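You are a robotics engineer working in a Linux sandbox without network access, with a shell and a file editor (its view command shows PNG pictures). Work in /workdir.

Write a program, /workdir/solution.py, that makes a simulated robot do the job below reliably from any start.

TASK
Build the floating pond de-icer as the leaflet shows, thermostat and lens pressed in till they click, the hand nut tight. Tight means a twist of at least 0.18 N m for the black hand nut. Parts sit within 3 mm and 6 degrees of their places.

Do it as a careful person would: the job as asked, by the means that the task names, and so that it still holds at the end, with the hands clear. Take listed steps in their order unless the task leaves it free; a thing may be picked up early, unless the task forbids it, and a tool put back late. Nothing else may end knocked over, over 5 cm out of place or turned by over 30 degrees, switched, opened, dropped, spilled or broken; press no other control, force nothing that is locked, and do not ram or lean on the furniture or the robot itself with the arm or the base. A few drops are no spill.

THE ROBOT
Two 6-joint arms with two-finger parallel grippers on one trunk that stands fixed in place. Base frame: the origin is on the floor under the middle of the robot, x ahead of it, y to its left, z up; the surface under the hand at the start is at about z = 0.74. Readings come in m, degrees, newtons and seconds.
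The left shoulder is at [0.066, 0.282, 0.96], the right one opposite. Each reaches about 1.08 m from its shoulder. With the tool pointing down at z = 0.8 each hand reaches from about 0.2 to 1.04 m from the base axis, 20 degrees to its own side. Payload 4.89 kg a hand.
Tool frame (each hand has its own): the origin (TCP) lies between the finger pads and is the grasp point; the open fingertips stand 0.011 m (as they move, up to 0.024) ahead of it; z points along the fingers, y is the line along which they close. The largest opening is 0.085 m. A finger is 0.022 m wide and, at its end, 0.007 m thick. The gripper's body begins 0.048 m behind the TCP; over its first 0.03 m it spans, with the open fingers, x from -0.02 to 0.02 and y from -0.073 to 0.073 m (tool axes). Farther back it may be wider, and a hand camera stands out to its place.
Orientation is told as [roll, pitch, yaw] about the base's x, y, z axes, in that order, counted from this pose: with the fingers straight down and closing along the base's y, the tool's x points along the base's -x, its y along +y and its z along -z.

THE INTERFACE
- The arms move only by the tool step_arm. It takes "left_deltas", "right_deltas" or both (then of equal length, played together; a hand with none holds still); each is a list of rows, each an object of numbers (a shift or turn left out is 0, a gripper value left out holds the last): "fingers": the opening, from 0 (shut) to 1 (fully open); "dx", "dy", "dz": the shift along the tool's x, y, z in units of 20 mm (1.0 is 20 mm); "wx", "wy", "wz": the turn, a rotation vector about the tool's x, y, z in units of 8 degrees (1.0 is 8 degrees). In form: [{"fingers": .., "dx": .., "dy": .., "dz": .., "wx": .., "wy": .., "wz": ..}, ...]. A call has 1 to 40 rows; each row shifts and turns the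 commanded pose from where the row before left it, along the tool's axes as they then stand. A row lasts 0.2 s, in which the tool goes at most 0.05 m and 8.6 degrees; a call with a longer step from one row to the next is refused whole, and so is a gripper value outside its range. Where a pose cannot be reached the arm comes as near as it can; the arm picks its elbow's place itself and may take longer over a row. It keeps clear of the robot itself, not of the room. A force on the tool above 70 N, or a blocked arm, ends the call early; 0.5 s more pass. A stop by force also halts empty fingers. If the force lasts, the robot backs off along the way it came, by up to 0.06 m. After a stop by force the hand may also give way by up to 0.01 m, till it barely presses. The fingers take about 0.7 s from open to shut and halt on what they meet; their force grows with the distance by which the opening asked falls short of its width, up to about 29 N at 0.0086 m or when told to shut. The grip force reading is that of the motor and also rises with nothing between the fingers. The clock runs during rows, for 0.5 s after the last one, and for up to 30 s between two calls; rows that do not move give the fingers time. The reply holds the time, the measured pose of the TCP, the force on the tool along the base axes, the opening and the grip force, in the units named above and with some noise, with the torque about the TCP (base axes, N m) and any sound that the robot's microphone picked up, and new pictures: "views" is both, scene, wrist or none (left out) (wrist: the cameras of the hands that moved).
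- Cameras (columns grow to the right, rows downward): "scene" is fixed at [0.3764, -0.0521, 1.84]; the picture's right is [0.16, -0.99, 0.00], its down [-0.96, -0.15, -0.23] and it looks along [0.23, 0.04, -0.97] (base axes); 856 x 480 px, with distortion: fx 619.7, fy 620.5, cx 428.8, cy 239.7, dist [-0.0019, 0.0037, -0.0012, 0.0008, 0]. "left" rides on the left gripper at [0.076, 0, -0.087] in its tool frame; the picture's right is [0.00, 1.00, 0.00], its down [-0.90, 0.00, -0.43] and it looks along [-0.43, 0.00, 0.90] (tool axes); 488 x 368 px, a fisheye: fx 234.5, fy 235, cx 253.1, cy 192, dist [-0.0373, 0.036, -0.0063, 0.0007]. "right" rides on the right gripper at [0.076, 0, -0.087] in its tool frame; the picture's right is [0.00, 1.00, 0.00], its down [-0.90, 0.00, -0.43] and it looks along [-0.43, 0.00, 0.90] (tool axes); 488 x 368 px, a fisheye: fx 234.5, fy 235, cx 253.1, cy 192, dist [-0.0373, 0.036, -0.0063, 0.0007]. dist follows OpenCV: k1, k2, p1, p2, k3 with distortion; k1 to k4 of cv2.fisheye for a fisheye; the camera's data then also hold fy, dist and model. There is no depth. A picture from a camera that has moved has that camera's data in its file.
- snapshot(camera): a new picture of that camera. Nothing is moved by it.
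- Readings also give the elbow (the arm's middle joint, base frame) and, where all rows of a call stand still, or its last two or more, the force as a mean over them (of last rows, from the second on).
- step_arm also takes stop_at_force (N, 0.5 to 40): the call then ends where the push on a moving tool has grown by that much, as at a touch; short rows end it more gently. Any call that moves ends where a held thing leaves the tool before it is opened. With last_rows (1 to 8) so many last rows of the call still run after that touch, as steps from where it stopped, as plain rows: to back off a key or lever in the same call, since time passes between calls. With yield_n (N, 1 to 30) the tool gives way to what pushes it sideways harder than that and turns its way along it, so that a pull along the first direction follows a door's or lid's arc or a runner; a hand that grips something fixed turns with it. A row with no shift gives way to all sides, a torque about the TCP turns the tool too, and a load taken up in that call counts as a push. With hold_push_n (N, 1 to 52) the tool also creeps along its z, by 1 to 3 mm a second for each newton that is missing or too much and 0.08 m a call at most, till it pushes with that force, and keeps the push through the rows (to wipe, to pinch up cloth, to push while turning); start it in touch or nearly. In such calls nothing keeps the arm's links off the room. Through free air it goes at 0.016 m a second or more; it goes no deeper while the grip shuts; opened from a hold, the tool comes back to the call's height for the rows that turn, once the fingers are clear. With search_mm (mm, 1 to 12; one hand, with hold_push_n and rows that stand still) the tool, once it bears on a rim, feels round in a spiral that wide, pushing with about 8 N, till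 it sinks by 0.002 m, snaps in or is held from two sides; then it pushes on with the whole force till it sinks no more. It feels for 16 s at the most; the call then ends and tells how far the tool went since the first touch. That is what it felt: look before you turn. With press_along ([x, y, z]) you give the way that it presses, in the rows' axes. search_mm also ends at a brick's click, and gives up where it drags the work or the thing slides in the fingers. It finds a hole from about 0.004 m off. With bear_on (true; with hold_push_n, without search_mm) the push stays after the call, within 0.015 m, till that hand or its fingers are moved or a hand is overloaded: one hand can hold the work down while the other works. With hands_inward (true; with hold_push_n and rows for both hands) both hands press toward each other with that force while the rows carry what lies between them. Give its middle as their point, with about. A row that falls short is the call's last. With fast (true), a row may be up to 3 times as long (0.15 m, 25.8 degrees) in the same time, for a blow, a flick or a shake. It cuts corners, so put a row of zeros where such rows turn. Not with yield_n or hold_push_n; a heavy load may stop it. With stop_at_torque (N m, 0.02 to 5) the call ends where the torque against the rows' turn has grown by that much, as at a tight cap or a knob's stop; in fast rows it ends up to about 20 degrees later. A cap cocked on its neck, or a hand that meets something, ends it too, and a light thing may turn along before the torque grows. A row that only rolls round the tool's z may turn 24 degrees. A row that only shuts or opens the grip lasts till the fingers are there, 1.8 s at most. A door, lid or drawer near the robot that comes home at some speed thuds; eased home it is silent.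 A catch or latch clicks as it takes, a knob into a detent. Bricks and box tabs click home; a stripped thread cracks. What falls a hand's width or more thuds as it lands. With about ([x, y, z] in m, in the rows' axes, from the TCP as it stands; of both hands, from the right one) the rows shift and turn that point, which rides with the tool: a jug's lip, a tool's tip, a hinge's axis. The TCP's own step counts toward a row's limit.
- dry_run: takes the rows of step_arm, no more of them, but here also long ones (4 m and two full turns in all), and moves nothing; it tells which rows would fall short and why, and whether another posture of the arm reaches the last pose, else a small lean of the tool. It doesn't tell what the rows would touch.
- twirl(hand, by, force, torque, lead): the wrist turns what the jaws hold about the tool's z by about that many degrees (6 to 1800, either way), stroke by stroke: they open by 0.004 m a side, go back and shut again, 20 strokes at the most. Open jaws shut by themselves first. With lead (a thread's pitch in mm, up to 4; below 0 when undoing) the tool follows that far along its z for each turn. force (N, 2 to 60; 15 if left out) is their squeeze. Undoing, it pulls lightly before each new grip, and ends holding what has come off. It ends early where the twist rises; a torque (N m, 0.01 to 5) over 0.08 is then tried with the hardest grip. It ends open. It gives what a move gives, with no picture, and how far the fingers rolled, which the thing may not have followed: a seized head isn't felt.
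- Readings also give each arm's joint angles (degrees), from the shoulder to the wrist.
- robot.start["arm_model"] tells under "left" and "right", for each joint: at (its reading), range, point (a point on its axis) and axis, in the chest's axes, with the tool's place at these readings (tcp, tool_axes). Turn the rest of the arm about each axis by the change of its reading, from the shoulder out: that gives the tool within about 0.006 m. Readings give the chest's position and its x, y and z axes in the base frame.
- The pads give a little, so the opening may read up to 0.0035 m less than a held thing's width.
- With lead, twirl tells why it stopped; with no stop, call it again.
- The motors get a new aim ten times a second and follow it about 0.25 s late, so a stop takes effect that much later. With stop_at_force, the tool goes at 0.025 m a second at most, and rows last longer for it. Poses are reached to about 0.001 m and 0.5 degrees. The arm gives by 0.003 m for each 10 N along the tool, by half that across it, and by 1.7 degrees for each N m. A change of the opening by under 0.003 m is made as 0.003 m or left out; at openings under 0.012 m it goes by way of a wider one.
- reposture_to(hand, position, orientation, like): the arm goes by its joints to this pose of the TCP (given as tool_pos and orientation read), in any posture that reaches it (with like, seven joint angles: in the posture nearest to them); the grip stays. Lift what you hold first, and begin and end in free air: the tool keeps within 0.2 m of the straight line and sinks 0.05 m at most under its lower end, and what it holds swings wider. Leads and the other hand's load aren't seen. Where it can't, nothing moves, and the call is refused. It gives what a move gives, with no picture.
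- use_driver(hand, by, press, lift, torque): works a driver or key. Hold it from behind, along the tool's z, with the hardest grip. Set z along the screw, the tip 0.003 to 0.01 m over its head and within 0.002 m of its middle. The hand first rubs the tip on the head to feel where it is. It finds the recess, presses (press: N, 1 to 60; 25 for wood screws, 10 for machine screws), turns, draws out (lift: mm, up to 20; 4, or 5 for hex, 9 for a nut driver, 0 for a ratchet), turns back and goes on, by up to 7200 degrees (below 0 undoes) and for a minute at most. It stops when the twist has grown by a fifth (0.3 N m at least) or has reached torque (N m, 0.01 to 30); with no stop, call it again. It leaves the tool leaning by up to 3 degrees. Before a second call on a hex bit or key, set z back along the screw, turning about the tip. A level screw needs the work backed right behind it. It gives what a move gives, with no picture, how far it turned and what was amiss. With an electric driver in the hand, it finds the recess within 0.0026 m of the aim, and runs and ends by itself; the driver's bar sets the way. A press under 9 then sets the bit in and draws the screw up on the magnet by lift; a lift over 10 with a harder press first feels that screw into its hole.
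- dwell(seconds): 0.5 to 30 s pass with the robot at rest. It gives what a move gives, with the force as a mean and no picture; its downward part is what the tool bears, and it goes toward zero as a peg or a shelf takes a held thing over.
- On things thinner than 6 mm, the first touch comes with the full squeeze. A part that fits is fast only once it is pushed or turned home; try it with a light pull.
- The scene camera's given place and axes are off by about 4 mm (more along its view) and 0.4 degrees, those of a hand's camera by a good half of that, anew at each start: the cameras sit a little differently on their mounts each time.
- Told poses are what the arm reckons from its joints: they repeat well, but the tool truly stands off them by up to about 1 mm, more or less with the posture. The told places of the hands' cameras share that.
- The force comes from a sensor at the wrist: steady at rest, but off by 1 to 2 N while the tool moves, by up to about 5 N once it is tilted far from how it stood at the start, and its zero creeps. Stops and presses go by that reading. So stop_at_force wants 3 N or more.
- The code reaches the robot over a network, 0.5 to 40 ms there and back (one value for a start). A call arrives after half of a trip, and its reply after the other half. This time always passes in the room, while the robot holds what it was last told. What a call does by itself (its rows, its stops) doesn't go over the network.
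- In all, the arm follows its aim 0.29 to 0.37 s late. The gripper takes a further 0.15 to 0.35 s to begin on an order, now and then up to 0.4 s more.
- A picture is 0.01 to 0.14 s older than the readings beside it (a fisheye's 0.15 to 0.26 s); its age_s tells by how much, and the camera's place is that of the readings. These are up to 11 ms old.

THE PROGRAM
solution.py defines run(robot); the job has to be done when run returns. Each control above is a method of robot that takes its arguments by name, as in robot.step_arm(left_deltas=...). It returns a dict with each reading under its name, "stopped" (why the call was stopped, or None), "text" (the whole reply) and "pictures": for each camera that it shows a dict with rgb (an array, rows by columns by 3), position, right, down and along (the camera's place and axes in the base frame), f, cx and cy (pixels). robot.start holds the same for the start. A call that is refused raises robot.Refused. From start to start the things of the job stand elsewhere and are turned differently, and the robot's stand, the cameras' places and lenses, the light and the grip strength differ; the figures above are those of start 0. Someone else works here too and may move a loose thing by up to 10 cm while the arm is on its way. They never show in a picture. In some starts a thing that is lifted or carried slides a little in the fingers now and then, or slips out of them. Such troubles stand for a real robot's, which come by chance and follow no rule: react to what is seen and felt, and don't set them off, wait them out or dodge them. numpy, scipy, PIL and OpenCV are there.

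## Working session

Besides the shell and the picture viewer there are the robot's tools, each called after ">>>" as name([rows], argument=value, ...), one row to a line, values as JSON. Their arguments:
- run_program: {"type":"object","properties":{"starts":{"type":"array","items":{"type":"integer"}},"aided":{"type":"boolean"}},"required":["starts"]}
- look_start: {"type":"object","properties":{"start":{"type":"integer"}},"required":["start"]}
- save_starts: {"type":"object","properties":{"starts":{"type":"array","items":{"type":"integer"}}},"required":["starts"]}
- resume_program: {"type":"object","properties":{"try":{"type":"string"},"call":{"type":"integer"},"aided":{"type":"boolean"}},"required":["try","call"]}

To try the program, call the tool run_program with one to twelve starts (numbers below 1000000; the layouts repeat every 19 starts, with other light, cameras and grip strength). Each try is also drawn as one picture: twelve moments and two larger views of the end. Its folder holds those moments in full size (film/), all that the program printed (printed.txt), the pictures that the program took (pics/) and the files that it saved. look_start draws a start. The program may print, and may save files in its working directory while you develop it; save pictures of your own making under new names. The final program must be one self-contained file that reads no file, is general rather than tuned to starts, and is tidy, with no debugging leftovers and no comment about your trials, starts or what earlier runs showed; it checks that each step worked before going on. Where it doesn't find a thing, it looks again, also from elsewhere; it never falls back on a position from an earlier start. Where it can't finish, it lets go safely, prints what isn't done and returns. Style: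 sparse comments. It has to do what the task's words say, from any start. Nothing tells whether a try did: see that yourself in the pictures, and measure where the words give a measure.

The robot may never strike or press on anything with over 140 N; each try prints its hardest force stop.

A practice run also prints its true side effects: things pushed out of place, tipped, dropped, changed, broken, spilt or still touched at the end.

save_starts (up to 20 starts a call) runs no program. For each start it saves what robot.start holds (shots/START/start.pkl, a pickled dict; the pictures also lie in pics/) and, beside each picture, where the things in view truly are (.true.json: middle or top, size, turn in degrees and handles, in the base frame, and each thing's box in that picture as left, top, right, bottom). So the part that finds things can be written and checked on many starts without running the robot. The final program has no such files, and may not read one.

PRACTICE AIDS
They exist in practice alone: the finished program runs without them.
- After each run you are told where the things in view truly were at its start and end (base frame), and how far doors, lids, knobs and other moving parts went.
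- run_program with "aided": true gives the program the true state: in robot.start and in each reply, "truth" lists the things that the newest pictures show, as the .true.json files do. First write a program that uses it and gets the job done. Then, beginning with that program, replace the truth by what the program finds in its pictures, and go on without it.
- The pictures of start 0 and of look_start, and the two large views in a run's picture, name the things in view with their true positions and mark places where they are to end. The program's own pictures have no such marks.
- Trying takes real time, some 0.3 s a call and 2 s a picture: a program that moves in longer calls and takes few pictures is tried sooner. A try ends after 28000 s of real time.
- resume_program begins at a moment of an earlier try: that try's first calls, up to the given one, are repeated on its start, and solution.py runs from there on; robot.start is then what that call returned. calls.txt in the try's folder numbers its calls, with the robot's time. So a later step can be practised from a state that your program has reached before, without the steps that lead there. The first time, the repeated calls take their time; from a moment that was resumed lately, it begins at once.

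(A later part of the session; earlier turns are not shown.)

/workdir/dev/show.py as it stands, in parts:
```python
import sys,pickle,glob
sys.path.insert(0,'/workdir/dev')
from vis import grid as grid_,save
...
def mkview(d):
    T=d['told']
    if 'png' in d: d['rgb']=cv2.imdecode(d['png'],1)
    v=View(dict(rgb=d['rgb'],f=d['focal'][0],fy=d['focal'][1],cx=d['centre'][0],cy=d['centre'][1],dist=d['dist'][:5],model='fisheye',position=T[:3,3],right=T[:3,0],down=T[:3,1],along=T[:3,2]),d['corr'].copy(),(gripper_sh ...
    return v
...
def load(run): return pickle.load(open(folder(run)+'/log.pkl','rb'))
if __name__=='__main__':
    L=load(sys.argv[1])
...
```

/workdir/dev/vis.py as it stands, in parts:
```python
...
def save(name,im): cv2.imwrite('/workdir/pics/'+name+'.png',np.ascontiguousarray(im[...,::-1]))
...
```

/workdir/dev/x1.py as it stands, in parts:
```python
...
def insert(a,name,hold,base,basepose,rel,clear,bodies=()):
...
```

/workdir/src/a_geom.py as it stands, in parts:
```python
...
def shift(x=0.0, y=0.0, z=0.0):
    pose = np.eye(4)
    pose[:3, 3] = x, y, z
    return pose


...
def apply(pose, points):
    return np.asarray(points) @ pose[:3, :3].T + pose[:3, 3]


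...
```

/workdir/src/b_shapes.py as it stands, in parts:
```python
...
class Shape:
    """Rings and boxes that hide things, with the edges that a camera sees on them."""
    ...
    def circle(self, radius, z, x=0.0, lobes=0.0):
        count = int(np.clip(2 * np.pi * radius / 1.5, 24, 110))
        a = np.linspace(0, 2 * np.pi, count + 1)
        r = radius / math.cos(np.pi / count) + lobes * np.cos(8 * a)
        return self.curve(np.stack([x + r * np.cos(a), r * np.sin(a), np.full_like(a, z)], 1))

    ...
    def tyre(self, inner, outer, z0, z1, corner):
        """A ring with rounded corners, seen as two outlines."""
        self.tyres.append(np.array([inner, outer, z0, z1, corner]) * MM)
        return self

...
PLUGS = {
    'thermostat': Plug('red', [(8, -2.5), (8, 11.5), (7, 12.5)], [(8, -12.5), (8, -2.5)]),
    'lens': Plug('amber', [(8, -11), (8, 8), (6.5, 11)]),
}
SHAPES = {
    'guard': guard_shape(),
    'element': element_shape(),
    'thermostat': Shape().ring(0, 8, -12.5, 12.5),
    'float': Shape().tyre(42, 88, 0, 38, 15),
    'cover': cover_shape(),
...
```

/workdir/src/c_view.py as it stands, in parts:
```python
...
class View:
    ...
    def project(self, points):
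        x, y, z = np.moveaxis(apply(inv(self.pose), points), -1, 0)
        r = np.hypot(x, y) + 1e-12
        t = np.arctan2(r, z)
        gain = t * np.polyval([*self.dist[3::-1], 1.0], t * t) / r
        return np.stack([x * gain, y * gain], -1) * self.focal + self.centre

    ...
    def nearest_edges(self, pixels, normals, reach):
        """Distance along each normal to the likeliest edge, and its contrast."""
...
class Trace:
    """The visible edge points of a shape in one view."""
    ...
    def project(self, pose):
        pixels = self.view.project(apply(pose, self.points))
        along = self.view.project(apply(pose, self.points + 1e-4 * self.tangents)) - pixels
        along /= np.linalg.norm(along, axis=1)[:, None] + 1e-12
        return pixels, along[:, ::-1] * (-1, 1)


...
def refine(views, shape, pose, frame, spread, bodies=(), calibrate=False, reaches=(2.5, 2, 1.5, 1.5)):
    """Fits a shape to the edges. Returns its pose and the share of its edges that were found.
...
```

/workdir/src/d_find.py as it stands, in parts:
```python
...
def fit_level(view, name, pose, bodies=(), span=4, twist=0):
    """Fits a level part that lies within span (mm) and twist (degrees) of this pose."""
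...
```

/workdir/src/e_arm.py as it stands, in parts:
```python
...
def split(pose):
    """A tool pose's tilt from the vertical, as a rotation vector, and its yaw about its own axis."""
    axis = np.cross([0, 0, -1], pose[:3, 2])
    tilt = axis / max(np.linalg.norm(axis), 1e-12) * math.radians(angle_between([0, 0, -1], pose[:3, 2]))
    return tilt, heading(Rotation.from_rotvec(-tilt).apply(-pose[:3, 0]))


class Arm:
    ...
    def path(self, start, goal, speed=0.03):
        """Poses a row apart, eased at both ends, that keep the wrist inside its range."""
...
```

>>> run_program(starts=[38,39], aided=true)

```text
start 38: the program ran to its end; ended at 446 s after 220 calls; force stops 0; side effects: none; picture: runs/013_start38/film.png
truly, at the start (base frame, m): slotted heater guard middle [0.576, -0.025, 0.79], turned 28.0 degrees; heating element middle [0.593, -0.237, 0.774], turned 156.0 degrees; ring float middle [0.636, 0.197, 0.759], turned -177.0 degrees; teal cover middle [0.878, -0.359, 0.748], turned -72.0 degrees; red thermostat middle [0.711, -0.357, 0.748], turned 24.0 degrees; black hand nut middle [0.624, -0.45, 0.749], turned 122.0 degrees; amber lens middle [0.792, 0.228, 0.748], turned 64.0 degrees
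truly, at the end (base frame, m): slotted heater guard middle [0.536, 0.041, 0.79], turned -90.0 degrees; heating element middle [0.537, 0.041, 0.784], turned -90.0 degrees; ring float middle [0.636, 0.197, 0.759], turned -177.0 degrees; teal cover middle [0.878, -0.359, 0.748], turned -72.0 degrees; red thermostat middle [0.506, 0.041, 0.769], turned 82.0 degrees; black hand nut middle [0.624, -0.45, 0.749], turned 122.0 degrees; amber lens middle [0.792, 0.228, 0.748], turned 64.0 degrees
0 tilt 0.0 m 0.40 moved 2.6  | true (636,197,19) yaw -87 tilt 0
  372.7   v53 fit float (637.3,196.0,0.0) yaw -0.0 tilt 0.0 m 0.22 moved 1.9  | true (636,197,19) yaw -87 tilt 0
Trying again: the float has moved.
  372.7 recover #175
  377.4 mount #177 float
  380.4   v54 fit float (634.6,197.5,0.0) yaw -0.0 tilt 0.0 m 0.36 moved 7.9  | true (636,197,19) yaw -87 tilt 0
  380.4 pick #179 left float 
  383.8   v55 fit float (635.5,195.0,0.0) yaw -0.0 tilt 0.0 m 0.39 moved 2.6  | true (636,197,19) yaw -87 tilt 0
  387.9   v56 fit float (637.0,196.3,0.0) yaw -0.0 tilt 0.0 m 0.31 moved 2.0  | true (636,197,19) yaw -87 tilt 0
Trying again: the float has moved.
  387.9 recover #184
  392.6 mount #186 float
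  395.6   v57 fit float (634.6,197.5,0.0) yaw -0.0 tilt 0.0 m 0.38 moved 7.8  | true (636,197,19) yaw -87 tilt 0
  395.6 pick #188 left float 
  399.0   v58 fit float (635.2,194.9,0.0) yaw -0.0 tilt 0.0 m 0.40 moved 2.7  | true (636,197,19) yaw -87 tilt 0
  403.1   v59 fit float (637.4,195.5,0.0) yaw -0.0 tilt 0.0 m 0.28 moved 2.3  | true (636,197,19) yaw -87 tilt 0
Trying again: the float has moved.
  403.1 recover #193
  407.8 mount #195 float
  410.8   v60 fit float (634.6,197.5,0.0) yaw -0.0 tilt 0.0 m 0.32 moved 7.4  | true (636,197,19) yaw -87 tilt 0
Trying again: the float does not lie as expected.
  410.8 recover #197
  413.4 mount #199 float
  415.0   v61 fit float (634.3,197.2,0.0) yaw -0.0 tilt 0.0 m 0.49 moved 7.8  | true (636,197,19) yaw -87 tilt 0
  415.0 pick #201 left float 
  418.4   v62 fit float (635.5,194.9,0.0) yaw -0.0 tilt 0.0 m 0.37 moved 2.6  | true (636,197,19) yaw -87 tilt 0
  422.4   v63 fit float (637.4,196.3,0.0) yaw -0.0 tilt 0.0 m 0.24 moved 2.4  | true (636,197,19) yaw -87 tilt 0
Trying again: the float has moved.
  422.4 recover #206
  427.1 mount #208 float
  430.2   v64 fit float (634.5,197.6,0.0) yaw -0.0 tilt 0.0 m 0.34 moved 7.7  | true (636,197,19) yaw -87 tilt 0
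Trying again: the float does not lie as expected.
  430.2 recover #210
  432.7 mount #212 float
  434.3   v65 fit float (634.1,197.4,0.0) yaw -0.0 tilt 0.0 m 0.46 moved 8.2  | true (636,197,19) yaw -87 tilt 0
  434.3 pick #214 left float 
  437.7   v66 fit float (635.4,195.0,0.0) yaw -0.0 tilt 0.0 m 0.39 moved 2.7  | true (636,197,19) yaw -87 tilt 0
  441.7   v67 fit float (637.4,195.2,0.0) yaw -0.0 tilt 0.0 m 0.20 moved 2.0  | true (636,197,19) yaw -87 tilt 0
Trying again: the float has moved.
Not done: a step keeps failing.
  446.4 END cpu 16 calls 220 views 68

start 39: the program ran to its end; ended at 752 s after 332 calls; force stops 0; side effects: none; picture: runs/013_start39/film.png
truly, at the start (base frame, m): slotted heater guard middle [0.832, -0.05, 0.79], turned 164.0 degrees; heating element middle [0.591, -0.123, 0.774], turned 2.0 degrees; ring float middle [0.78, 0.178, 0.759], turned -76.0 degrees; teal cover middle [0.749, -0.274, 0.748], turned -147.0 degrees; red thermostat middle [0.835, -0.41, 0.748], turned -44.0 degrees; black hand nut middle [0.783, -0.403, 0.749], turned 112.0 degrees; amber lens middle [0.842, 0.323, 0.748], turned -80.0 degrees
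truly, at the end (base frame, m): slotted heater guard middle [0.555, 0.082, 0.79], turned -91.0 degrees; heating element middle [0.555, 0.082, 0.784], turned -92.0 degrees; ring float middle [0.554, 0.081, 0.79], turned -76.0 degrees; teal cover middle [0.554, 0.082, 0.817], turned -92.0 degrees; black hand nut middle [0.555, 0.082, 0.835], turned 98.0 degrees; amber lens middle [0.519, 0.084, 0.825], turned -104.0 degrees
0.0 tilt 90.0  | true (699,231,8) yaw -180 tilt 90
  677.5   picked (698.2,248.3,44.6) yaw 90.0 tilt 55.1 w 0.016
  677.5 put #297 left (697.6,230.4,11.0) yaw 90.0 tilt 0.0
  685.4    >> #299 left {'stop_at_force': 3.5} stopped in row 13 (left hand): the force on the tool changed by as much as was asked; the commanded pose now l [] z 28.5 F [0.9, 0.9, 1.8] Tz -0.02 w 0.016
  695.0   v68 plug lens (696.5,230.4,11.0) yaw 0.0 tilt 0.0 q 0.99 lead 0.9  | true (697,231,11) yaw -14 tilt 0
  698.0   v69 plug lens (695.7,230.9,11.0) yaw 0.0 tilt 0.0 q 0.99 lead 3.6  | true (697,231,11) yaw -14 tilt 0
  698.0 pick #305 left lens 
  702.1   v70 study lens (696.7,230.7,11.0) yaw 0.0 tilt 0.0  | true (697,231,11) yaw -14 tilt 0
  706.4   v71 study lens (696.9,230.6,11.0) yaw 0.0 tilt 0.0  | true (697,231,11) yaw -14 tilt 0
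  711.0   picked (696.9,231.3,56.2) yaw 0.2 tilt 0.2 w 0.016
  711.0 find_work #313 left cover 0.03329999999999998
  715.9   v72 fit cover (553.7,81.9,68.7) yaw -2.5 tilt 0.0 m 0.66 moved 1.5  | true (555,82,77) yaw -2 tilt 0
  715.9   v72 hold lens [-0.2, 0.4, 0.0, -0.0, -0.0, 0.0] (590.0,81.1,118.7) yaw -2.8 tilt 0.1  | true (590,81,119) yaw -17 tilt 0
  722.8   lowered gap 9.4
  722.8   v73 hold lens [0.2, 0.0, 0.0, -0.0, -0.0, 0.0] (518.1,84.2,94.1) yaw -2.8 tilt 0.1  | true (518,85,94) yaw -17 tilt 0
  722.8   v73 fit cover (553.9,81.9,68.7) yaw -0.6 tilt 0.0 m 0.54 moved 0.2  | true (555,82,77) yaw -2 tilt 0
  726.4    >> #321 left {'stop_at_force': 5} stopped in row 8 (left hand): the force on the tool changed by as much as was asked; the commanded pose now li [] z 114.4 F [0.8, 0.2, -0.8] Tz 0.02 w 0.016
  729.0    >> #322 left {'stop_at_force': 10} stopped in row 10 (left hand): the force on the tool changed by as much as was asked; the commanded pose now l [] z 111.0 F [0.8, -0.4, 0.8] Tz 0.01 w 0.016
  729.0   pushed gap 1.5 
  732.8 click #324 lens
  732.8 find_work #324 left cover 0.16
  735.9   v74 fit cover (553.0,82.1,68.7) yaw -2.6 tilt 0.0 m 0.56 moved 1.0  | true (554,82,77) yaw -2 tilt 0
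  743.6    >> #329 left {'stop_at_force': 8} stopped in row 16 (left hand): the force on the tool changed by as much as was asked; the commanded pose now l [] z 121.3 F [1.1, 0.3, 1.6] Tz 0.01 w 0.0
  746.3    >> #330 left {'stop_at_force': 18} stopped in row 11 (left hand): the force on the tool changed by as much as was asked; the commanded pose now l ['heard: snap'] z 120.0 F [0.3, 1.2, 2.4] Tz 0.01 w 0.0
  752.4 END cpu 16 calls 332 views 75
```

```bash
cd /workdir; sed -e 's/stopped in row \([0-9]*\) ([a-z]* hand): the force on the tool changed.* \[/r\1 [/' runs/013_start39/printed.txt | cut -c1-210
```

```text
    0.0 survey #0 
   10.8    [ 0.336 -0.696] (948.0,-54.0,0.0) yaw 0.0 tilt 0.0 {'float': [0.777, 0.174], 'guard': [0.828, -0.054], 'cover': [0.747, -0.273], 'element': [0.588, -0.123], 'nut': [0.783, -0.402], 'thermostat': [0.8
   10.8 set_out #8
   21.3   v4 fit guard (832.2,-48.2,-0.0) yaw -105.5 tilt 0.0 m 0.49 moved 1.2  | true (832,-50,50) yaw -106 tilt 0
   21.3 calibrate #11 right (832.2,-48.2,-0.0) yaw -105.5 tilt 0.0
   37.4   v5 fit guard (831.8,-47.9,-0.0) yaw -105.3 tilt 0.0 m 0.42 moved 0.5  | true (832,-50,50) yaw -106 tilt 0
   37.4   corr [-2.15  2.07 -5.78  0.02  0.08  0.18] (831.5,-50.0,-0.0) yaw -105.3 tilt 0.0
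   37.4 relocate #19 right guard
   37.4 pick #19 right guard 
   41.6   v9 fit guard (831.5,-50.0,-0.0) yaw -105.1 tilt 0.0 m 0.72 moved 0.1  | true (832,-50,50) yaw -106 tilt 0
   46.0   v10 fit guard (831.7,-49.9,-0.0) yaw -105.2 tilt 0.0 m 0.74 moved 0.2  | true (832,-50,50) yaw -106 tilt 0
   50.9   picked (831.4,-50.0,107.8) yaw 14.7 tilt 0.1 w 0.01
   50.9 put #27 right (560.0,80.0,0.0) yaw 0.0 tilt 0.0
   59.2    >> #29 right {'stop_at_force': 3.5} r12 [-0.7, 0.2, -1.1] Tz 0.02 w 0.01
   62.9 settle_in #31
   73.1   v11 fit guard (558.8,76.0,-0.0) yaw 0.2 tilt 0.0 m 0.49 moved 1.3  | true (560,80,50) yaw 0 tilt 0
   73.1 calibrate #34 left (558.8,76.0,-0.0) yaw 0.2 tilt 0.0
   89.4   v12 fit guard (559.3,76.1,-0.0) yaw 0.4 tilt 0.0 m 0.50 moved 0.5  | true (560,80,50) yaw 0 tilt 0
   89.4   corr [ 2.21 -0.55 -4.14 -0.6   0.32  0.18] (559.3,79.2,-0.0) yaw 0.4 tilt 0.0
   89.4 mount #42 element
   98.8   v16 fit element (590.7,-123.0,0.0) yaw 92.5 tilt 0.0 m 0.83 moved 0.3  | true (591,-123,34) yaw 92 tilt 0
   98.8 pick #45 right element 
  104.9   v17 fit element (590.9,-122.6,0.0) yaw 92.3 tilt 0.0 m 0.79 moved 0.5  | true (591,-123,34) yaw 92 tilt 0
  109.2   v18 fit element (591.1,-122.6,0.0) yaw 92.3 tilt 0.0 m 0.72 moved 0.3  | true (591,-123,34) yaw 92 tilt 0
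  113.9   picked (589.8,-89.9,88.1) yaw 92.5 tilt 0.1 w 0.018
  113.9 find_work #53 right guard 0.097
  120.3   v19 fit guard (559.4,79.9,-0.0) yaw -0.4 tilt 0.0 m 0.71 moved 0.7  | true (560,80,50) yaw 0 tilt 0
  120.3   v19 hold element [0.3, 0.6, -0.0, -0.0, 0.0, -0.2] (629.2,79.8,107.6) yaw 0.9 tilt 0.1  | true (629,80,142) yaw 1 tilt 0
  125.0   lowered gap 97.3
  125.0   v20 hold element [0.0, 0.1, -0.0, -0.0, 0.0, 0.1] (560.0,80.4,107.3) yaw -0.5 tilt 0.1  | true (560,80,142) yaw 0 tilt 0
  125.0   v20 fit guard (559.7,79.7,-0.0) yaw -0.3 tilt 0.0 m 0.68 moved 0.4  | true (560,80,50) yaw 0 tilt 0
  135.2   lowered gap 14.0
  135.2   v21 hold element [0.1, -0.2, -0.0, 0.0, 0.0, -0.1] (559.9,80.0,24.0) yaw -0.4 tilt 0.2  | true (560,80,58) yaw 0 tilt 0
  135.2   v21 fit guard (559.7,79.8,-0.0) yaw -1.4 tilt 0.0 m 0.59 moved 0.2  | true (560,80,50) yaw 0 tilt 0
  139.2    >> #64 right {'stop_at_force': 4.0} r9 [-0.8, -0.1, -2.3] Tz 0.02 w 0.018
  139.2   lowered gap 0.1
  143.4 mount #66 thermostat
  150.1   v22 plug thermostat (835.0,-410.3,8.0) yaw -44.5 tilt 90.0 q 1.34 lead 153.2  | true (835,-410,8) yaw -44 tilt 90
  153.3   v23 plug thermostat (835.0,-410.0,8.0) yaw -44.8 tilt 90.0 q 1.32 lead 129.6  | true (835,-410,8) yaw -44 tilt 90
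  153.3 relocate #70 right thermostat
  153.3 pick #70 right thermostat 
  159.1   v24 study thermostat (835.7,-410.8,8.0) yaw -43.3 tilt 90.0  | true (835,-410,8) yaw -44 tilt 90
  163.4   v25 study thermostat (836.1,-411.0,8.0) yaw -44.3 tilt 90.0  | true (835,-410,8) yaw -44 tilt 90
  168.0   picked (836.0,-411.7,47.3) yaw -44.1 tilt 0.2 w 0.016
  168.0 put #78 right (480.0,-230.0,8.0) yaw -90.0 tilt 90.0
  176.4    >> #80 right {'stop_at_force': 3.5} r13 [-0.6, -0.2, 0.2] Tz 0.01 w 0.016
  185.8   v26 plug thermostat (481.6,-228.9,8.0) yaw -91.0 tilt 90.0 q 1.32 lead 131.1  | true (482,-229,8) yaw 0 tilt 90
  188.9   v27 plug thermostat (481.5,-228.4,8.0) yaw -90.5 tilt 90.0 q 1.26 lead 117.5  | true (482,-229,8) yaw 0 tilt 90
  188.9 pick #86 right thermostat 
  196.4   v28 study thermostat (481.5,-229.6,8.0) yaw -90.0 tilt 90.0  | true (482,-229,8) yaw 0 tilt 90
  200.7   v29 study thermostat (481.5,-229.9,8.0) yaw -88.0 tilt 90.0  | true (482,-229,8) yaw 0 tilt 90
  205.3   picked (482.3,-245.7,44.1) yaw -87.9 tilt 55.0 w 0.016
  205.3 put #94 right (481.5,-228.4,12.5) yaw -90.5 tilt 0.0
  213.0    >> #96 right {'stop_at_force': 3.5} r12 [-0.6, 1.8, 2.4] Tz 0.06 w 0.016
  222.3   v30 plug thermostat (482.8,-227.9,12.5) yaw 0.0 tilt 0.0 q 0.96 lead 281.9  | true (482,-228,12) yaw 165 tilt 0
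  225.5   v31 plug thermostat (482.1,-227.7,12.5) yaw 0.0 tilt 0.0 q 0.99 lead 321.2  | true (482,-228,12) yaw 165 tilt 0
  225.5 pick #102 right thermostat 
  229.6   v32 study thermostat (483.5,-227.9,12.5) yaw 0.0 tilt 0.0  | true (482,-228,12) yaw 165 tilt 0
  233.9   v33 study thermostat (483.3,-227.6,12.5) yaw 0.0 tilt 0.0  | true (482,-228,12) yaw 165 tilt 0
  238.5   picked (483.0,-228.1,58.2) yaw 14.9 tilt 0.3 w 0.016
  238.5 find_work #110 right element 0.0906
  244.0   v34 fit element (559.7,80.7,10.0) yaw -1.7 tilt 0.0 m 0.77 moved 0.8  | true (560,81,44) yaw -2 tilt 0
  244.0   v34 hold thermostat [-0.3, 0.3, 0.0, -0.0, 0.0, -0.0] (599.3,79.8,120.3) yaw -16.2 tilt 0.2  | true (598,79,120) yaw 149 tilt 0
  256.3   lowered gap 13.3
  256.3   v35 hold thermostat [-0.2, 0.8, -0.0, 0.0, -0.0, -0.0] (528.9,82.4,42.2) yaw -16.7 tilt 0.2  | true (527,81,42) yaw 149 tilt 0
  256.3   v35 fit element (560.3,80.8,10.0) yaw -2.0 tilt 0.0 m 0.73 moved 0.6  | true (560,81,44) yaw -2 tilt 0
  260.3    >> #118 right {'stop_at_force': 5} r10 [0.3, -0.6, -0.3] Tz 0.0 w 0.016
  263.4    >> #119 right {'stop_at_force': 10} r13 [-0.3, -0.1, 1.3] Tz 0.01 w 0.016
  263.4   pushed gap 1.0 
  267.8 click #121 thermostat
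  267.8 find_work #121 right element 0.16
  271.1   v36 fit element (559.0,80.1,10.0) yaw -1.7 tilt 0.0 m 0.78 moved 1.5  | true (559,80,44) yaw -1 tilt 0
  280.4    >> #126 right {'stop_at_force': 8} r17 [-0.1, 0.1, 1.7] Tz 0.02 w 0.0
  283.3    >> #127 right {'stop_at_force': 18} r12 [0.6, -0.8, 1.3] Tz 0.01 w 0.0
  286.4 mount #128 float
  296.0   v37 fit float (778.4,177.3,0.0) yaw -0.0 tilt 0.0 m 0.35 moved 7.3  | true (780,178,19) yaw 14 tilt 0
  296.0 pick #131 left float 
  299.5   v38 fit float (778.8,176.5,0.0) yaw -0.0 tilt 0.0 m 0.34 moved 0.9  | true (780,178,19) yaw 14 tilt 0
Trying again: the float has moved.
  299.5 recover #133
  303.8 mount #135 float
  306.9   v39 fit float (778.5,177.5,0.0) yaw -0.0 tilt 0.0 m 0.40 moved 8.3  | true (780,178,19) yaw 14 tilt 0
  306.9 pick #137 left float 
  310.4   v40 fit float (778.8,176.9,0.0) yaw -0.0 tilt 0.0 m 0.37 moved 0.7  | true (780,178,19) yaw 14 tilt 0
  314.7   v41 fit float (780.5,176.5,0.0) yaw 0.0 tilt 0.0 m 0.31 moved 1.8  | true (780,178,19) yaw 14 tilt 0
Trying again: the float has moved.
  314.7 recover #142
  319.6 mount #144 float
  322.7   v42 fit float (778.2,177.6,0.0) yaw -0.0 tilt 0.0 m 0.40 moved 8.5  | true (780,178,19) yaw 14 tilt 0
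  322.7 pick #146 left float 
  326.0   v43 fit float (778.9,176.0,0.0) yaw -0.0 tilt 0.0 m 0.35 moved 1.8  | true (780,178,19) yaw 14 tilt 0
  330.3   v44 fit float (778.3,173.7,0.0) yaw -0.0 tilt 0.0 m 0.43 moved 2.4  | true (780,178,19) yaw 14 tilt 0
  335.6   picked (778.5,238.6,54.5) yaw 0.2 tilt 0.2 w 0.0452
  335.6 find_work #154 left element 0.076
  340.1   v45 fit element (556.3,77.3,10.0) yaw -1.9 tilt 0.0 m 0.60 moved 3.9  | true (560,80,44) yaw -2 tilt 0
  340.1   v45 hold float [0.3, -2.3, -0.0, 0.0, -0.0, 0.0] (628.6,76.0,107.1) yaw -1.8 tilt 0.1  | true (629,78,126) yaw 11 tilt 0
  344.8   lowered gap 76.0
  344.8   v46 hold float [-0.7, -0.5, -0.0, -0.0, 0.0, -0.0] (556.7,77.3,107.0) yaw -2.2 tilt 0.1  | true (556,80,126) yaw 11 tilt 0
  344.8   v46 fit element (556.7,79.3,10.0) yaw 1.7 tilt 0.0 m 0.53 moved 2.1  | true (560,80,44) yaw -2 tilt 0
  354.9    >> #162 left {'stop_at_force': 4.0} r40 [-0.9, -0.6, -1.0] Tz 0.0 w 0.0452
  354.9   lowered gap 1.6
  359.8 mount #164 cover
  368.8   v47 fit cover (748.1,-273.5,-0.0) yaw -57.2 tilt 0.0 m 0.85 moved 1.0  | true (749,-274,8) yaw -57 tilt 0
  368.8 pick #167 right cover 
  374.2   v48 fit cover (748.4,-273.9,0.0) yaw -57.3 tilt 0.0 m 0.85 moved 0.5  | true (749,-274,8) yaw -57 tilt 0
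  378.6   v49 fit cover (748.7,-273.9,0.0) yaw -57.3 tilt 0.0 m 0.67 moved 0.4  | true (749,-274,8) yaw -57 tilt 0
  383.8   picked (748.5,-273.8,50.6) yaw -57.4 tilt 0.1 w 0.034
  383.8 find_work #175 right element 0.03829999999999999
  389.7   v50 fit element (556.5,81.9,10.0) yaw -2.0 tilt 0.0 m 0.78 moved 2.6  | true (557,82,44) yaw -1 tilt 0
  389.7   v50 hold cover [0.0, 0.3, -0.0, 0.0, -0.0, 0.0] (627.9,81.7,108.7) yaw 1.3 tilt 0.3  | true (628,82,117) yaw 1 tilt 0
  394.4   lowered gap 38.0
  394.4   v51 hold cover [-0.4, 0.1, -0.0, -0.0, -0.0, -0.1] (556.7,82.1,106.7) yaw -1.6 tilt 0.2  | true (556,82,115) yaw -2 tilt 0
  394.4   v51 fit element (555.5,80.9,10.0) yaw -4.5 tilt 0.0 m 0.00 moved 1.4  | true (557,82,44) yaw -1 tilt 0
  398.9   lowered gap 14.6
  398.9   v52 hold cover [0.2, 0.2, -0.0, -0.0, 0.0, -0.3] (556.5,81.7,83.3) yaw -1.8 tilt 0.2  | true (556,82,92) yaw -2 tilt 0
  398.9   v52 fit element (555.5,80.9,10.0) yaw -4.5 tilt 0.0 m 0.00 moved 1.4  | true (557,82,44) yaw -1 tilt 0
  402.9    >> #186 right {'stop_at_force': 4.0} r9 [-0.3, -0.6, -0.2] Tz 0.0 w 0.034
  402.9   lowered gap -0.1
  406.9 mount #188 nut
  413.5   v53 fit nut (782.9,-403.2,-0.0) yaw -0.8 tilt 0.0 m 0.84 moved 1.2  | true (783,-403,9) yaw -158 tilt 0
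  413.5 pick #190 right nut 
  416.3   v54 fit nut (783.4,-403.2,-0.0) yaw -1.5 tilt 0.0 m 0.63 moved 0.6  | true (783,-403,9) yaw -158 tilt 0
  420.6   v55 fit nut (783.3,-403.5,-0.0) yaw -1.2 tilt 0.0 m 0.55 moved 0.3  | true (783,-403,9) yaw -158 tilt 0
  425.2   picked (783.4,-403.6,49.3) yaw -1.1 tilt 0.2 w 0.0312
  425.2 find_work #198 right cover 0.02099999999999999
  432.0   v56 fit cover (555.9,81.8,68.7) yaw -2.1 tilt 0.0 m 0.83 moved 0.6  | true (557,82,77) yaw -1 tilt 0
  432.0   v56 hold nut [-0.4, 0.2, 0.0, -0.0, 0.0, -0.2] (626.5,79.1,107.3) yaw -2.0 tilt 0.2  | true (626,79,117) yaw -159 tilt 0
  436.7   lowered gap 18.9
  436.7   v57 hold nut [0.1, 0.3, 0.0, 0.0, -0.0, -0.5] (556.0,81.7,104.9) yaw -1.3 tilt 0.1  | true (555,82,115) yaw -159 tilt 0
  436.7   v57 fit cover (556.8,82.0,68.7) yaw -1.4 tilt 0.0 m 0.82 moved 0.9  | true (557,82,77) yaw -1 tilt 0
  440.5    >> #206 right {'stop_at_force': 4.0} r8 [0.5, -0.3, 0.5] Tz 0.01 w 0.0312
  440.5   lowered gap 7.5
  444.1 screw #208
  444.1 find_work #208 right cover 0.16
  446.4   v58 fit cover (556.0,81.4,68.7) yaw -1.8 tilt 0.0 m 0.80 moved 0.9  | true (556,82,77) yaw -1 tilt 0
  565.2    >> #251 right {'stop_at_torque': 0.1} stopped in row 5 (right hand): the torque grew by the amount asked; the commanded pose is now the measured one [] z 116.5 F [0.3, -0.5, 0.1] Tz -0.11 w 0.0336
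  568.9 tighten #253
  568.9 find_work #253 right cover 0.16
  575.0   v59 fit cover (555.2,81.7,68.7) yaw -2.3 tilt 0.0 m 0.80 moved 0.9  | true (555,82,77) yaw -2 tilt 0
  583.6    >> #257 left {'stop_at_force': 4} r10 [0.0, -1.5, 0.3] Tz 0.15 w 0.0
  600.9    >> #264 right {'stop_at_torque': 0.28} stopped in row 11 (right hand): the torque grew by the amount asked; the commanded pose is now the measured on [] z 117.3 F [-0.9, 0.2, 2.1] Tz -0.05 w 0.034
  609.2 mount #268 lens
  619.6   v60 plug lens (841.7,323.1,8.0) yaw -79.8 tilt 90.0 q 0.97 lead 4.2  | true (842,323,8) yaw -80 tilt 90
  622.7   v61 plug lens (840.7,323.5,8.0) yaw -79.0 tilt 90.0 q 0.98 lead 6.0  | true (842,323,8) yaw -80 tilt 90
  622.7 relocate #273 left lens
  622.7 pick #273 left lens 
  629.5   v62 study lens (842.0,323.3,8.0) yaw -83.0 tilt 90.0  | true (842,323,8) yaw -80 tilt 90
  633.8   v63 study lens (842.6,323.4,8.0) yaw -78.0 tilt 90.0  | true (842,323,8) yaw -80 tilt 90
  638.4   picked (842.3,323.1,47.1) yaw -78.0 tilt 0.1 w 0.016
  638.4 put #281 left (700.0,230.0,8.0) yaw 90.0 tilt 90.0
  648.7    >> #283 left {'stop_at_force': 3.5} r13 [0.2, 0.0, 0.5] Tz 0.02 w 0.016
  658.0   v64 plug lens (698.2,230.0,8.0) yaw 89.5 tilt 90.0 q 0.98 lead 4.3  | true (699,231,8) yaw -180 tilt 90
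  661.1   v65 plug lens (697.6,230.4,8.0) yaw 90.0 tilt 90.0 q 0.98 lead 4.1  | true (699,231,8) yaw -180 tilt 90
  661.1 pick #289 left lens 
  668.6   v66 study lens (698.2,229.8,8.0) yaw 90.0 tilt 90.0  | true (699,231,8) yaw -180 tilt 90
  672.9   v67 study lens (698.2,230.3,8.0) yaw 90.0 tilt 90.0  | true (699,231,8) yaw -180 tilt 90
  677.5   picked (698.2,248.3,44.6) yaw 90.0 tilt 55.1 w 0.016
  677.5 put #297 left (697.6,230.4,11.0) yaw 90.0 tilt 0.0
  685.4    >> #299 left {'stop_at_force': 3.5} r13 [0.9, 0.9, 1.8] Tz -0.02 w 0.016
  695.0   v68 plug lens (696.5,230.4,11.0) yaw 0.0 tilt 0.0 q 0.99 lead 0.9  | true (697,231,11) yaw -14 tilt 0
  698.0   v69 plug lens (695.7,230.9,11.0) yaw 0.0 tilt 0.0 q 0.99 lead 3.6  | true (697,231,11) yaw -14 tilt 0
  698.0 pick #305 left lens 
  702.1   v70 study lens (696.7,230.7,11.0) yaw 0.0 tilt 0.0  | true (697,231,11) yaw -14 tilt 0
  706.4   v71 study lens (696.9,230.6,11.0) yaw 0.0 tilt 0.0  | true (697,231,11) yaw -14 tilt 0
  711.0   picked (696.9,231.3,56.2) yaw 0.2 tilt 0.2 w 0.016
  711.0 find_work #313 left cover 0.03329999999999998
  715.9   v72 fit cover (553.7,81.9,68.7) yaw -2.5 tilt 0.0 m 0.66 moved 1.5  | true (555,82,77) yaw -2 tilt 0
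  715.9   v72 hold lens [-0.2, 0.4, 0.0, -0.0, -0.0, 0.0] (590.0,81.1,118.7) yaw -2.8 tilt 0.1  | true (590,81,119) yaw -17 tilt 0
  722.8   lowered gap 9.4
  722.8   v73 hold lens [0.2, 0.0, 0.0, -0.0, -0.0, 0.0] (518.1,84.2,94.1) yaw -2.8 tilt 0.1  | true (518,85,94) yaw -17 tilt 0
  722.8   v73 fit cover (553.9,81.9,68.7) yaw -0.6 tilt 0.0 m 0.54 moved 0.2  | true (555,82,77) yaw -2 tilt 0
  726.4    >> #321 left {'stop_at_force': 5} r8 [0.8, 0.2, -0.8] Tz 0.02 w 0.016
  729.0    >> #322 left {'stop_at_force': 10} r10 [0.8, -0.4, 0.8] Tz 0.01 w 0.016
  729.0   pushed gap 1.5 
  732.8 click #324 lens
  732.8 find_work #324 left cover 0.16
  735.9   v74 fit cover (553.0,82.1,68.7) yaw -2.6 tilt 0.0 m 0.56 moved 1.0  | true (554,82,77) yaw -2 tilt 0
  743.6    >> #329 left {'stop_at_force': 8} r16 [1.1, 0.3, 1.6] Tz 0.01 w 0.0
  746.3    >> #330 left {'stop_at_force': 18} r11 [0.3, 1.2, 2.4] Tz 0.01 w 0.0
  752.4 END cpu 16 calls 332 views 75
```

View /workdir/runs/013_start39/film.png

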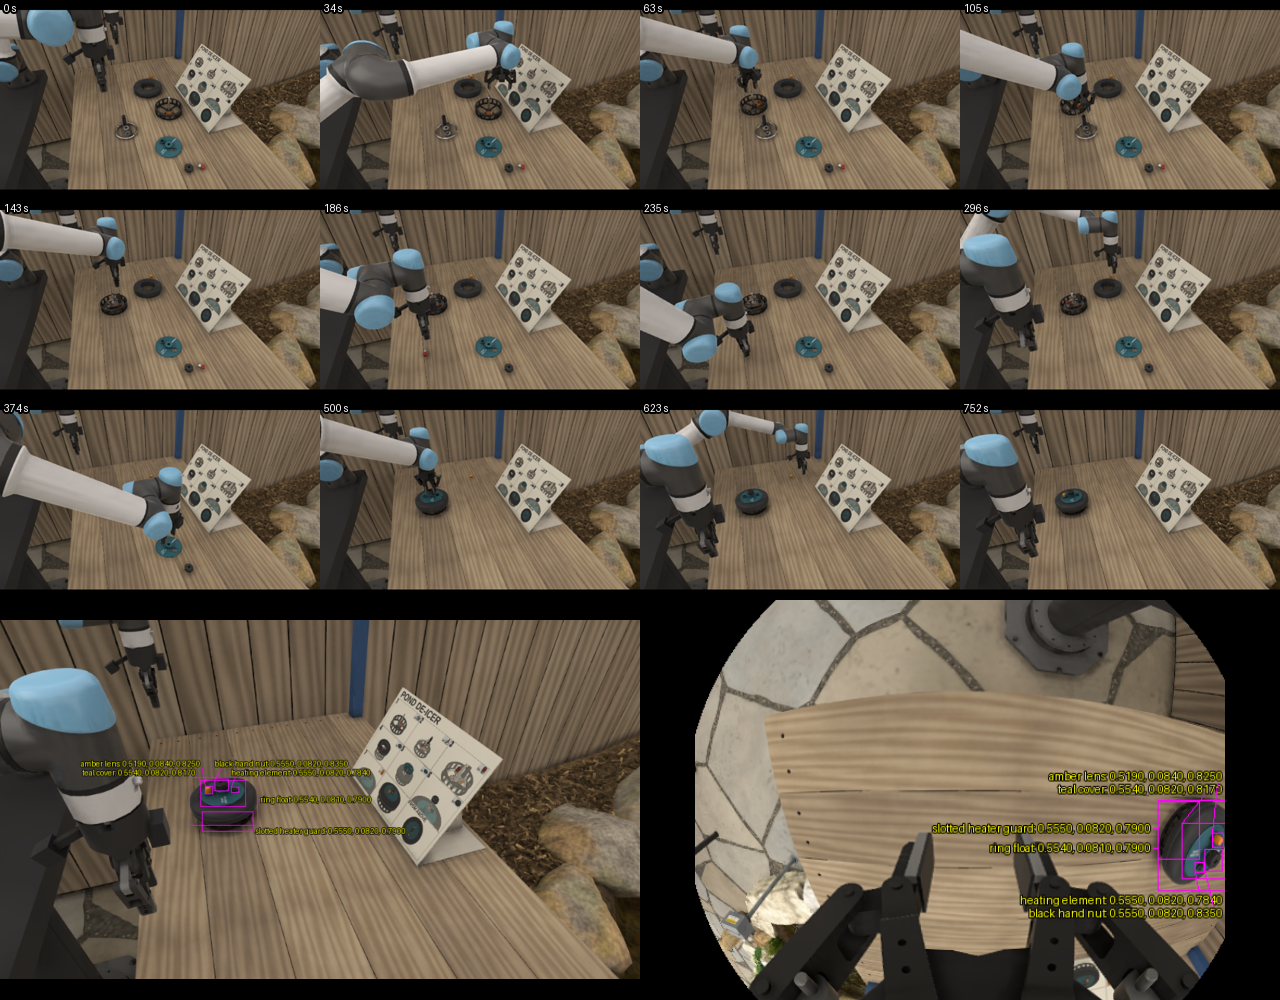

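```bash
cd /workdir; cat > dev/ov.py <<'E'
import sys; sys.path.insert(0,'/workdir/dev')
from show import *
def draw(l,size=400,tag='',name=None,dots=True):
    v=mkview(l[1]); items=[it for it in l[2] if name in (None,it[0])]
    last={n:p for n,p in items}
    if not last: return cv2.resize(v.rgb,(size,size))
    pts=[]
    for n,p in last.items():
        if n in PLUGS:
            q=[]
            for s in PLUGS[n].sections:
                h=cv2.convexHull(v.project(apply(p,s)).astype(np.float32))[:,0]
                q+= [a+(b-a)*t for a,b in zip(h,np.roll(h,1,0)) for t in np.linspace(0,1,1+int(np.linalg.norm(b-a)/2),endpoint=False)]
            pts.append(np.array(q))
        else:
            t=Trace(v,SHAPES[n],p,[(SHAPES[m],q) for m,q in [*l[1].get('things',[]),*last.items()] if m!=n])
            if len(t.points): pts.append(t.project(p)[0])
    if not pts: return cv2.resize(v.rgb,(size,size))
    uv=np.vstack(pts); c=(uv.max(0)+uv.min(0))/2; k=size*.45/max(30,(uv.max(0)-uv.min(0)).max()/2)
    im=cv2.warpAffine(v.rgb,np.array([[k,0,size/2-k*c[0]],[0,k,size/2-k*c[1]]]),(size,size),flags=cv2.INTER_CUBIC)
    im=(255*(im/255)**.7).astype(np.uint8)
    for j,q in enumerate(pts if dots else []):
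        for p in (q-c)*k+size/2: cv2.circle(im,(int(round(p[0])),int(round(p[1]))),1,[(0,255,0),(0,128,255),(255,0,255)][j%3],-1)
    cv2.putText(im,tag,(3,14),0,.5,(255,255,0),1)
    return im
if __name__=='__main__':
    size=int(sys.argv[1]); ims=[]
    for a in sys.argv[2:]:
        run,idx,*name=a.split('/'); L=load(run)
        for i in eval(idx+','):
            if name==['raw']: 
                im=mkview(L[i][1]).rgb.copy(); cv2.putText(im,f'{run} v{i}',(3,14),0,.5,(255,255,0),1); im=cv2.resize(im,(size,size*368//488)); ims.append(np.vstack([im,np.zeros((size-len(im),size,3),np.uint8)]))
            else: ims.append(draw(L[i],size,f'{run} v{i}',*name))
    save('a',grid_(ims,min(len(ims),1600//size)))
E
python3 dev/ov.py 400 13:39/37,38,41,45,46/float 13:39/45 13:39/23,29,30,33,35/thermostat 13:39/61/lens
```

```text
(no output)
```

View /workdir/pics/a.png

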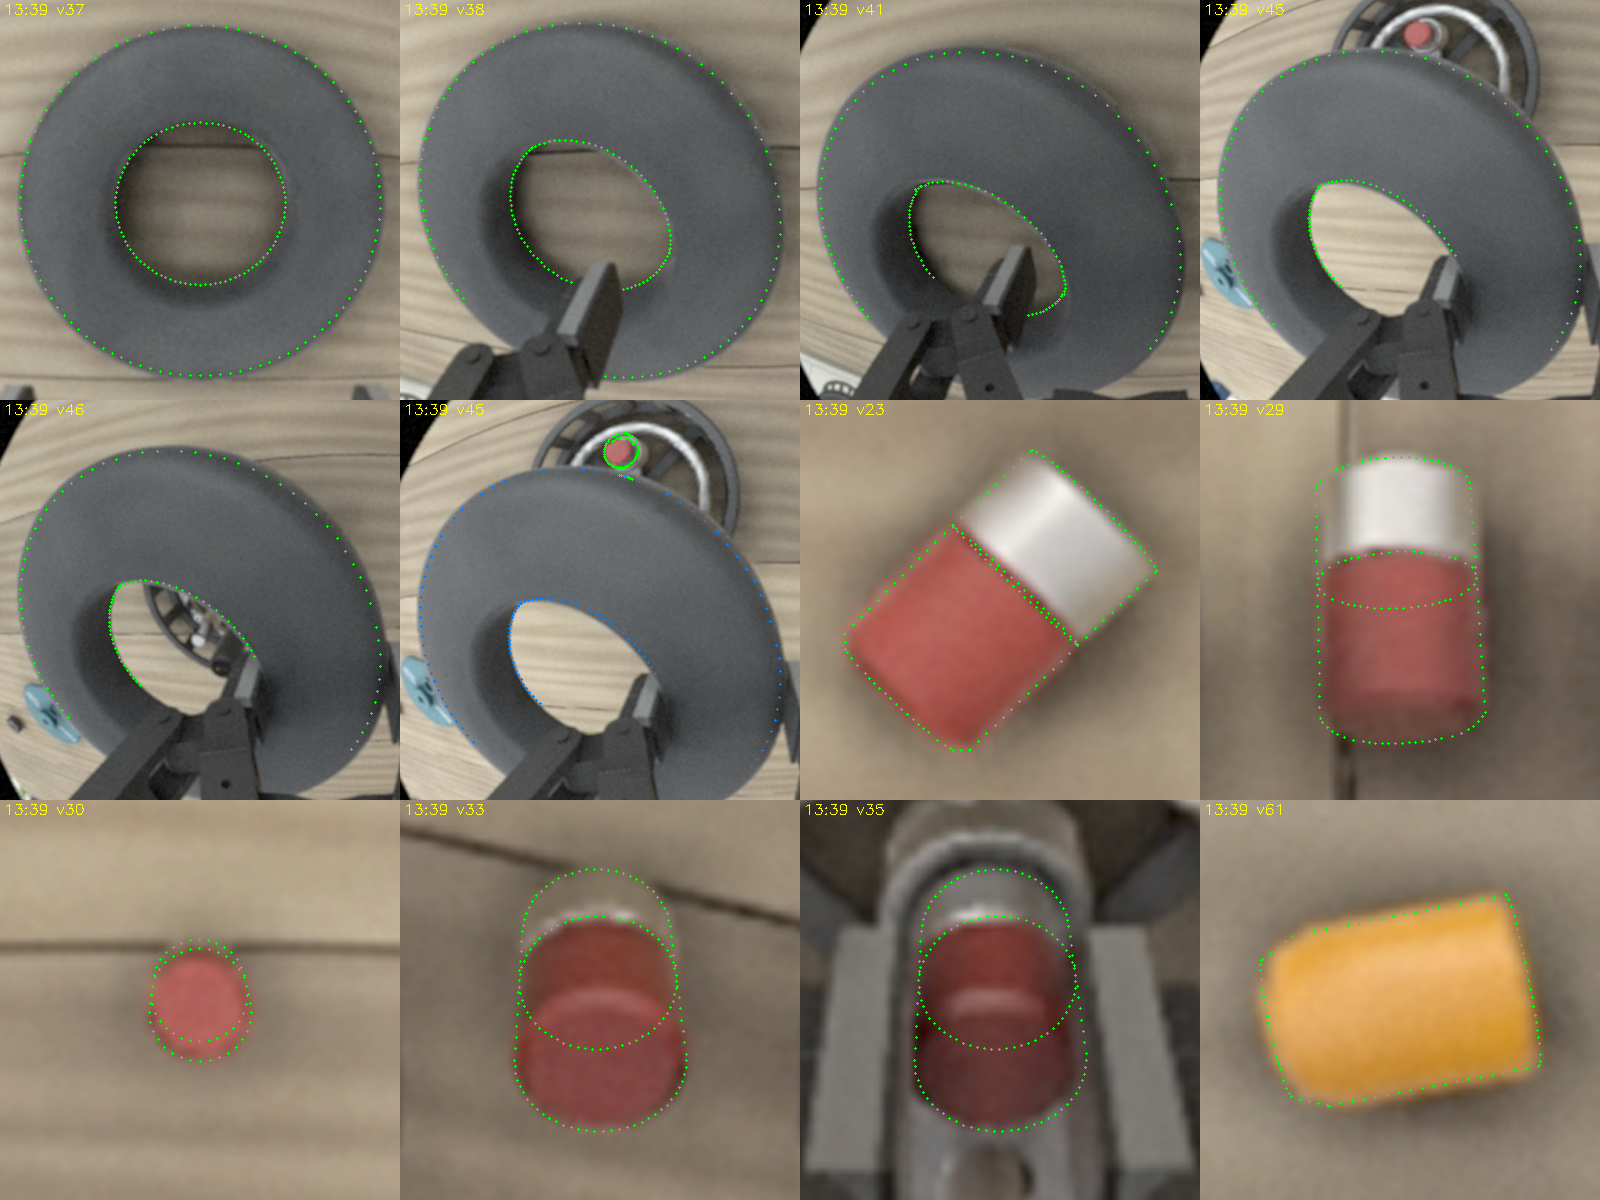

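```bash
cd /workdir; cat > /tmp/t.py <<'E'
import sys,time; sys.path.insert(0,'/workdir/dev')
from show import *
from scipy.optimize import minimize
D=[]
for run in ('13:38','13:39'):
    L=load(run); k=0
    for l in L:
        it=[p for n,p in l[2] if n=='float']
        if it and l[1]['truth'].get('float'):
            k+=1
            if k>10: break
            t=l[1]['truth']['float']['centre']; D.append((mkview(l[1]),shift(t[0],t[1],it[-1][2,3])))
# radial residuals against the true place, by direction of the outline's normal
S=SHAPES['float']; out={0:[],1:[]}
for v,p in D:
    p,m=refine([v],S,p,shift(*p[:3,3]),[.7,.7,0,0,0,0],reaches=(4,4))
    t=Trace(v,S,p,[]); px,nm=t.project(p); off,con=v.nearest_edges(px,nm,5)
    P=t.points; r=np.hypot(P[:,0],P[:,1]); c=np.c_[P[:,:2]/r[:,None]*np.clip(r,.057,.073)[:,None],np.clip(P[:,2],.015,.023)]
    n=(P-c); n/=np.linalg.norm(n,axis=1)[:,None]
    g=((v.project(apply(p,P+n*1e-4))-px)*nm).sum(1)/.1
    a=np.degrees(np.arctan2(n[:,2],(n[:,:2]*P[:,:2]).sum(1)/r))
    for ai,o,cc,gg in zip(a,off,con,g):
        if cc>.8: out[0].append((ai%360,o/gg,cc))
A=np.array(out[0])
for lo in range(0,360,10):
    s=A[(A[:,0]>=lo)&(A[:,0]<lo+10)]
    if len(s)>8: print(lo+5,len(s),np.percentile(s[:,1],[25,50,75]).round(1),s[:,2].mean().round(1))
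E
python3 /tmp/t.py
```

```text
5 128 [0.5 0.7 1.1] 1.8
15 406 [0.  0.4 1. ] 1.9
25 332 [1.3 1.6 2. ] 1.9
35 275 [1.9 2.1 2.3] 2.2
45 133 [1.7 1.9 2.2] 2.5
55 103 [1.8 2.  2.1] 2.3
65 40 [1.6 1.8 2. ] 2.1
145 54 [0.8 1.2 1.3] 2.0
155 167 [0.3 0.4 0.9] 1.7
165 119 [-0.3  0.1  0.8] 1.7
175 172 [-1.3 -1.  -0.4] 1.7
185 293 [-1.  -0.7 -0.5] 2.1
195 145 [-0.6 -0.4 -0.1] 1.8
205 88 [-0.   0.3  0.5] 1.7
215 75 [0.2 0.4 0.7] 2.1
225 102 [-0.2  0.3  0.5] 2.7
235 12 [-1.6 -0.3  0.5] 2.6
355 186 [-0.3  0.1  0.7] 1.2
```

```bash
cd /workdir; sed -i 's/tyre(42, 88, 0, 38, 15)/tyre(43, 88, 0, 38, 10)/' src/b_shapes.py; cat > /tmp/t.py <<'E'
import sys,time; sys.path.insert(0,'/workdir/dev')
from show import *
D=[]
for run in ('13:38','13:39'):
    L=load(run); k=0
    for l in L:
        it=[p for n,p in l[2] if n=='float']
        if it and l[1]['truth'].get('float'):
            k+=1
            if k>10: break
            t=l[1]['truth']['float']['centre']; D.append((mkview(l[1]),shift(t[0],t[1],it[-1][2,3])))
for dims in ((43,88,0,38,10),(43,88,0,38,11),(43,88,0,38,9),(43,88,0,38.5,10),(42.7,88,0,38,11),(43,88.3,0,38,10)):
    SHAPES['float']=Shape().tyre(*dims); R=[]
    for v,p in D:
        q,m=fit_level(v,'float',shift(.002,-.003)@p); R.append([m,*(q[:2,3]-p[:2,3])*1000])
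    R=np.array(R); print(dims,R.mean(0).round(2),R.std(0).round(2),R[:,0].min())
E
python3 /tmp/t.py
```

```text
(43, 88, 0, 38, 10) [ 0.64 -0.49 -0.75] [0.09 0.32 0.78] 0.423728813559322
(43, 88, 0, 38, 11) [ 0.67 -0.28 -0.95] [0.1  0.43 0.9 ] 0.5169491525423728
(43, 88, 0, 38, 9) [ 0.58 -0.63 -0.45] [0.06 0.37 0.44] 0.46551724137931033
(43, 88, 0, 38.5, 10) [ 0.61 -0.61 -0.49] [0.06 0.33 0.53] 0.3813559322033898
(42.7, 88, 0, 38, 11) [ 0.63 -0.46 -0.93] [0.06 0.34 0.93] 0.5169491525423728
(43, 88.3, 0, 38, 10) [ 0.6  -0.47 -0.68] [0.06 0.38 0.65] 0.4491525423728814
```

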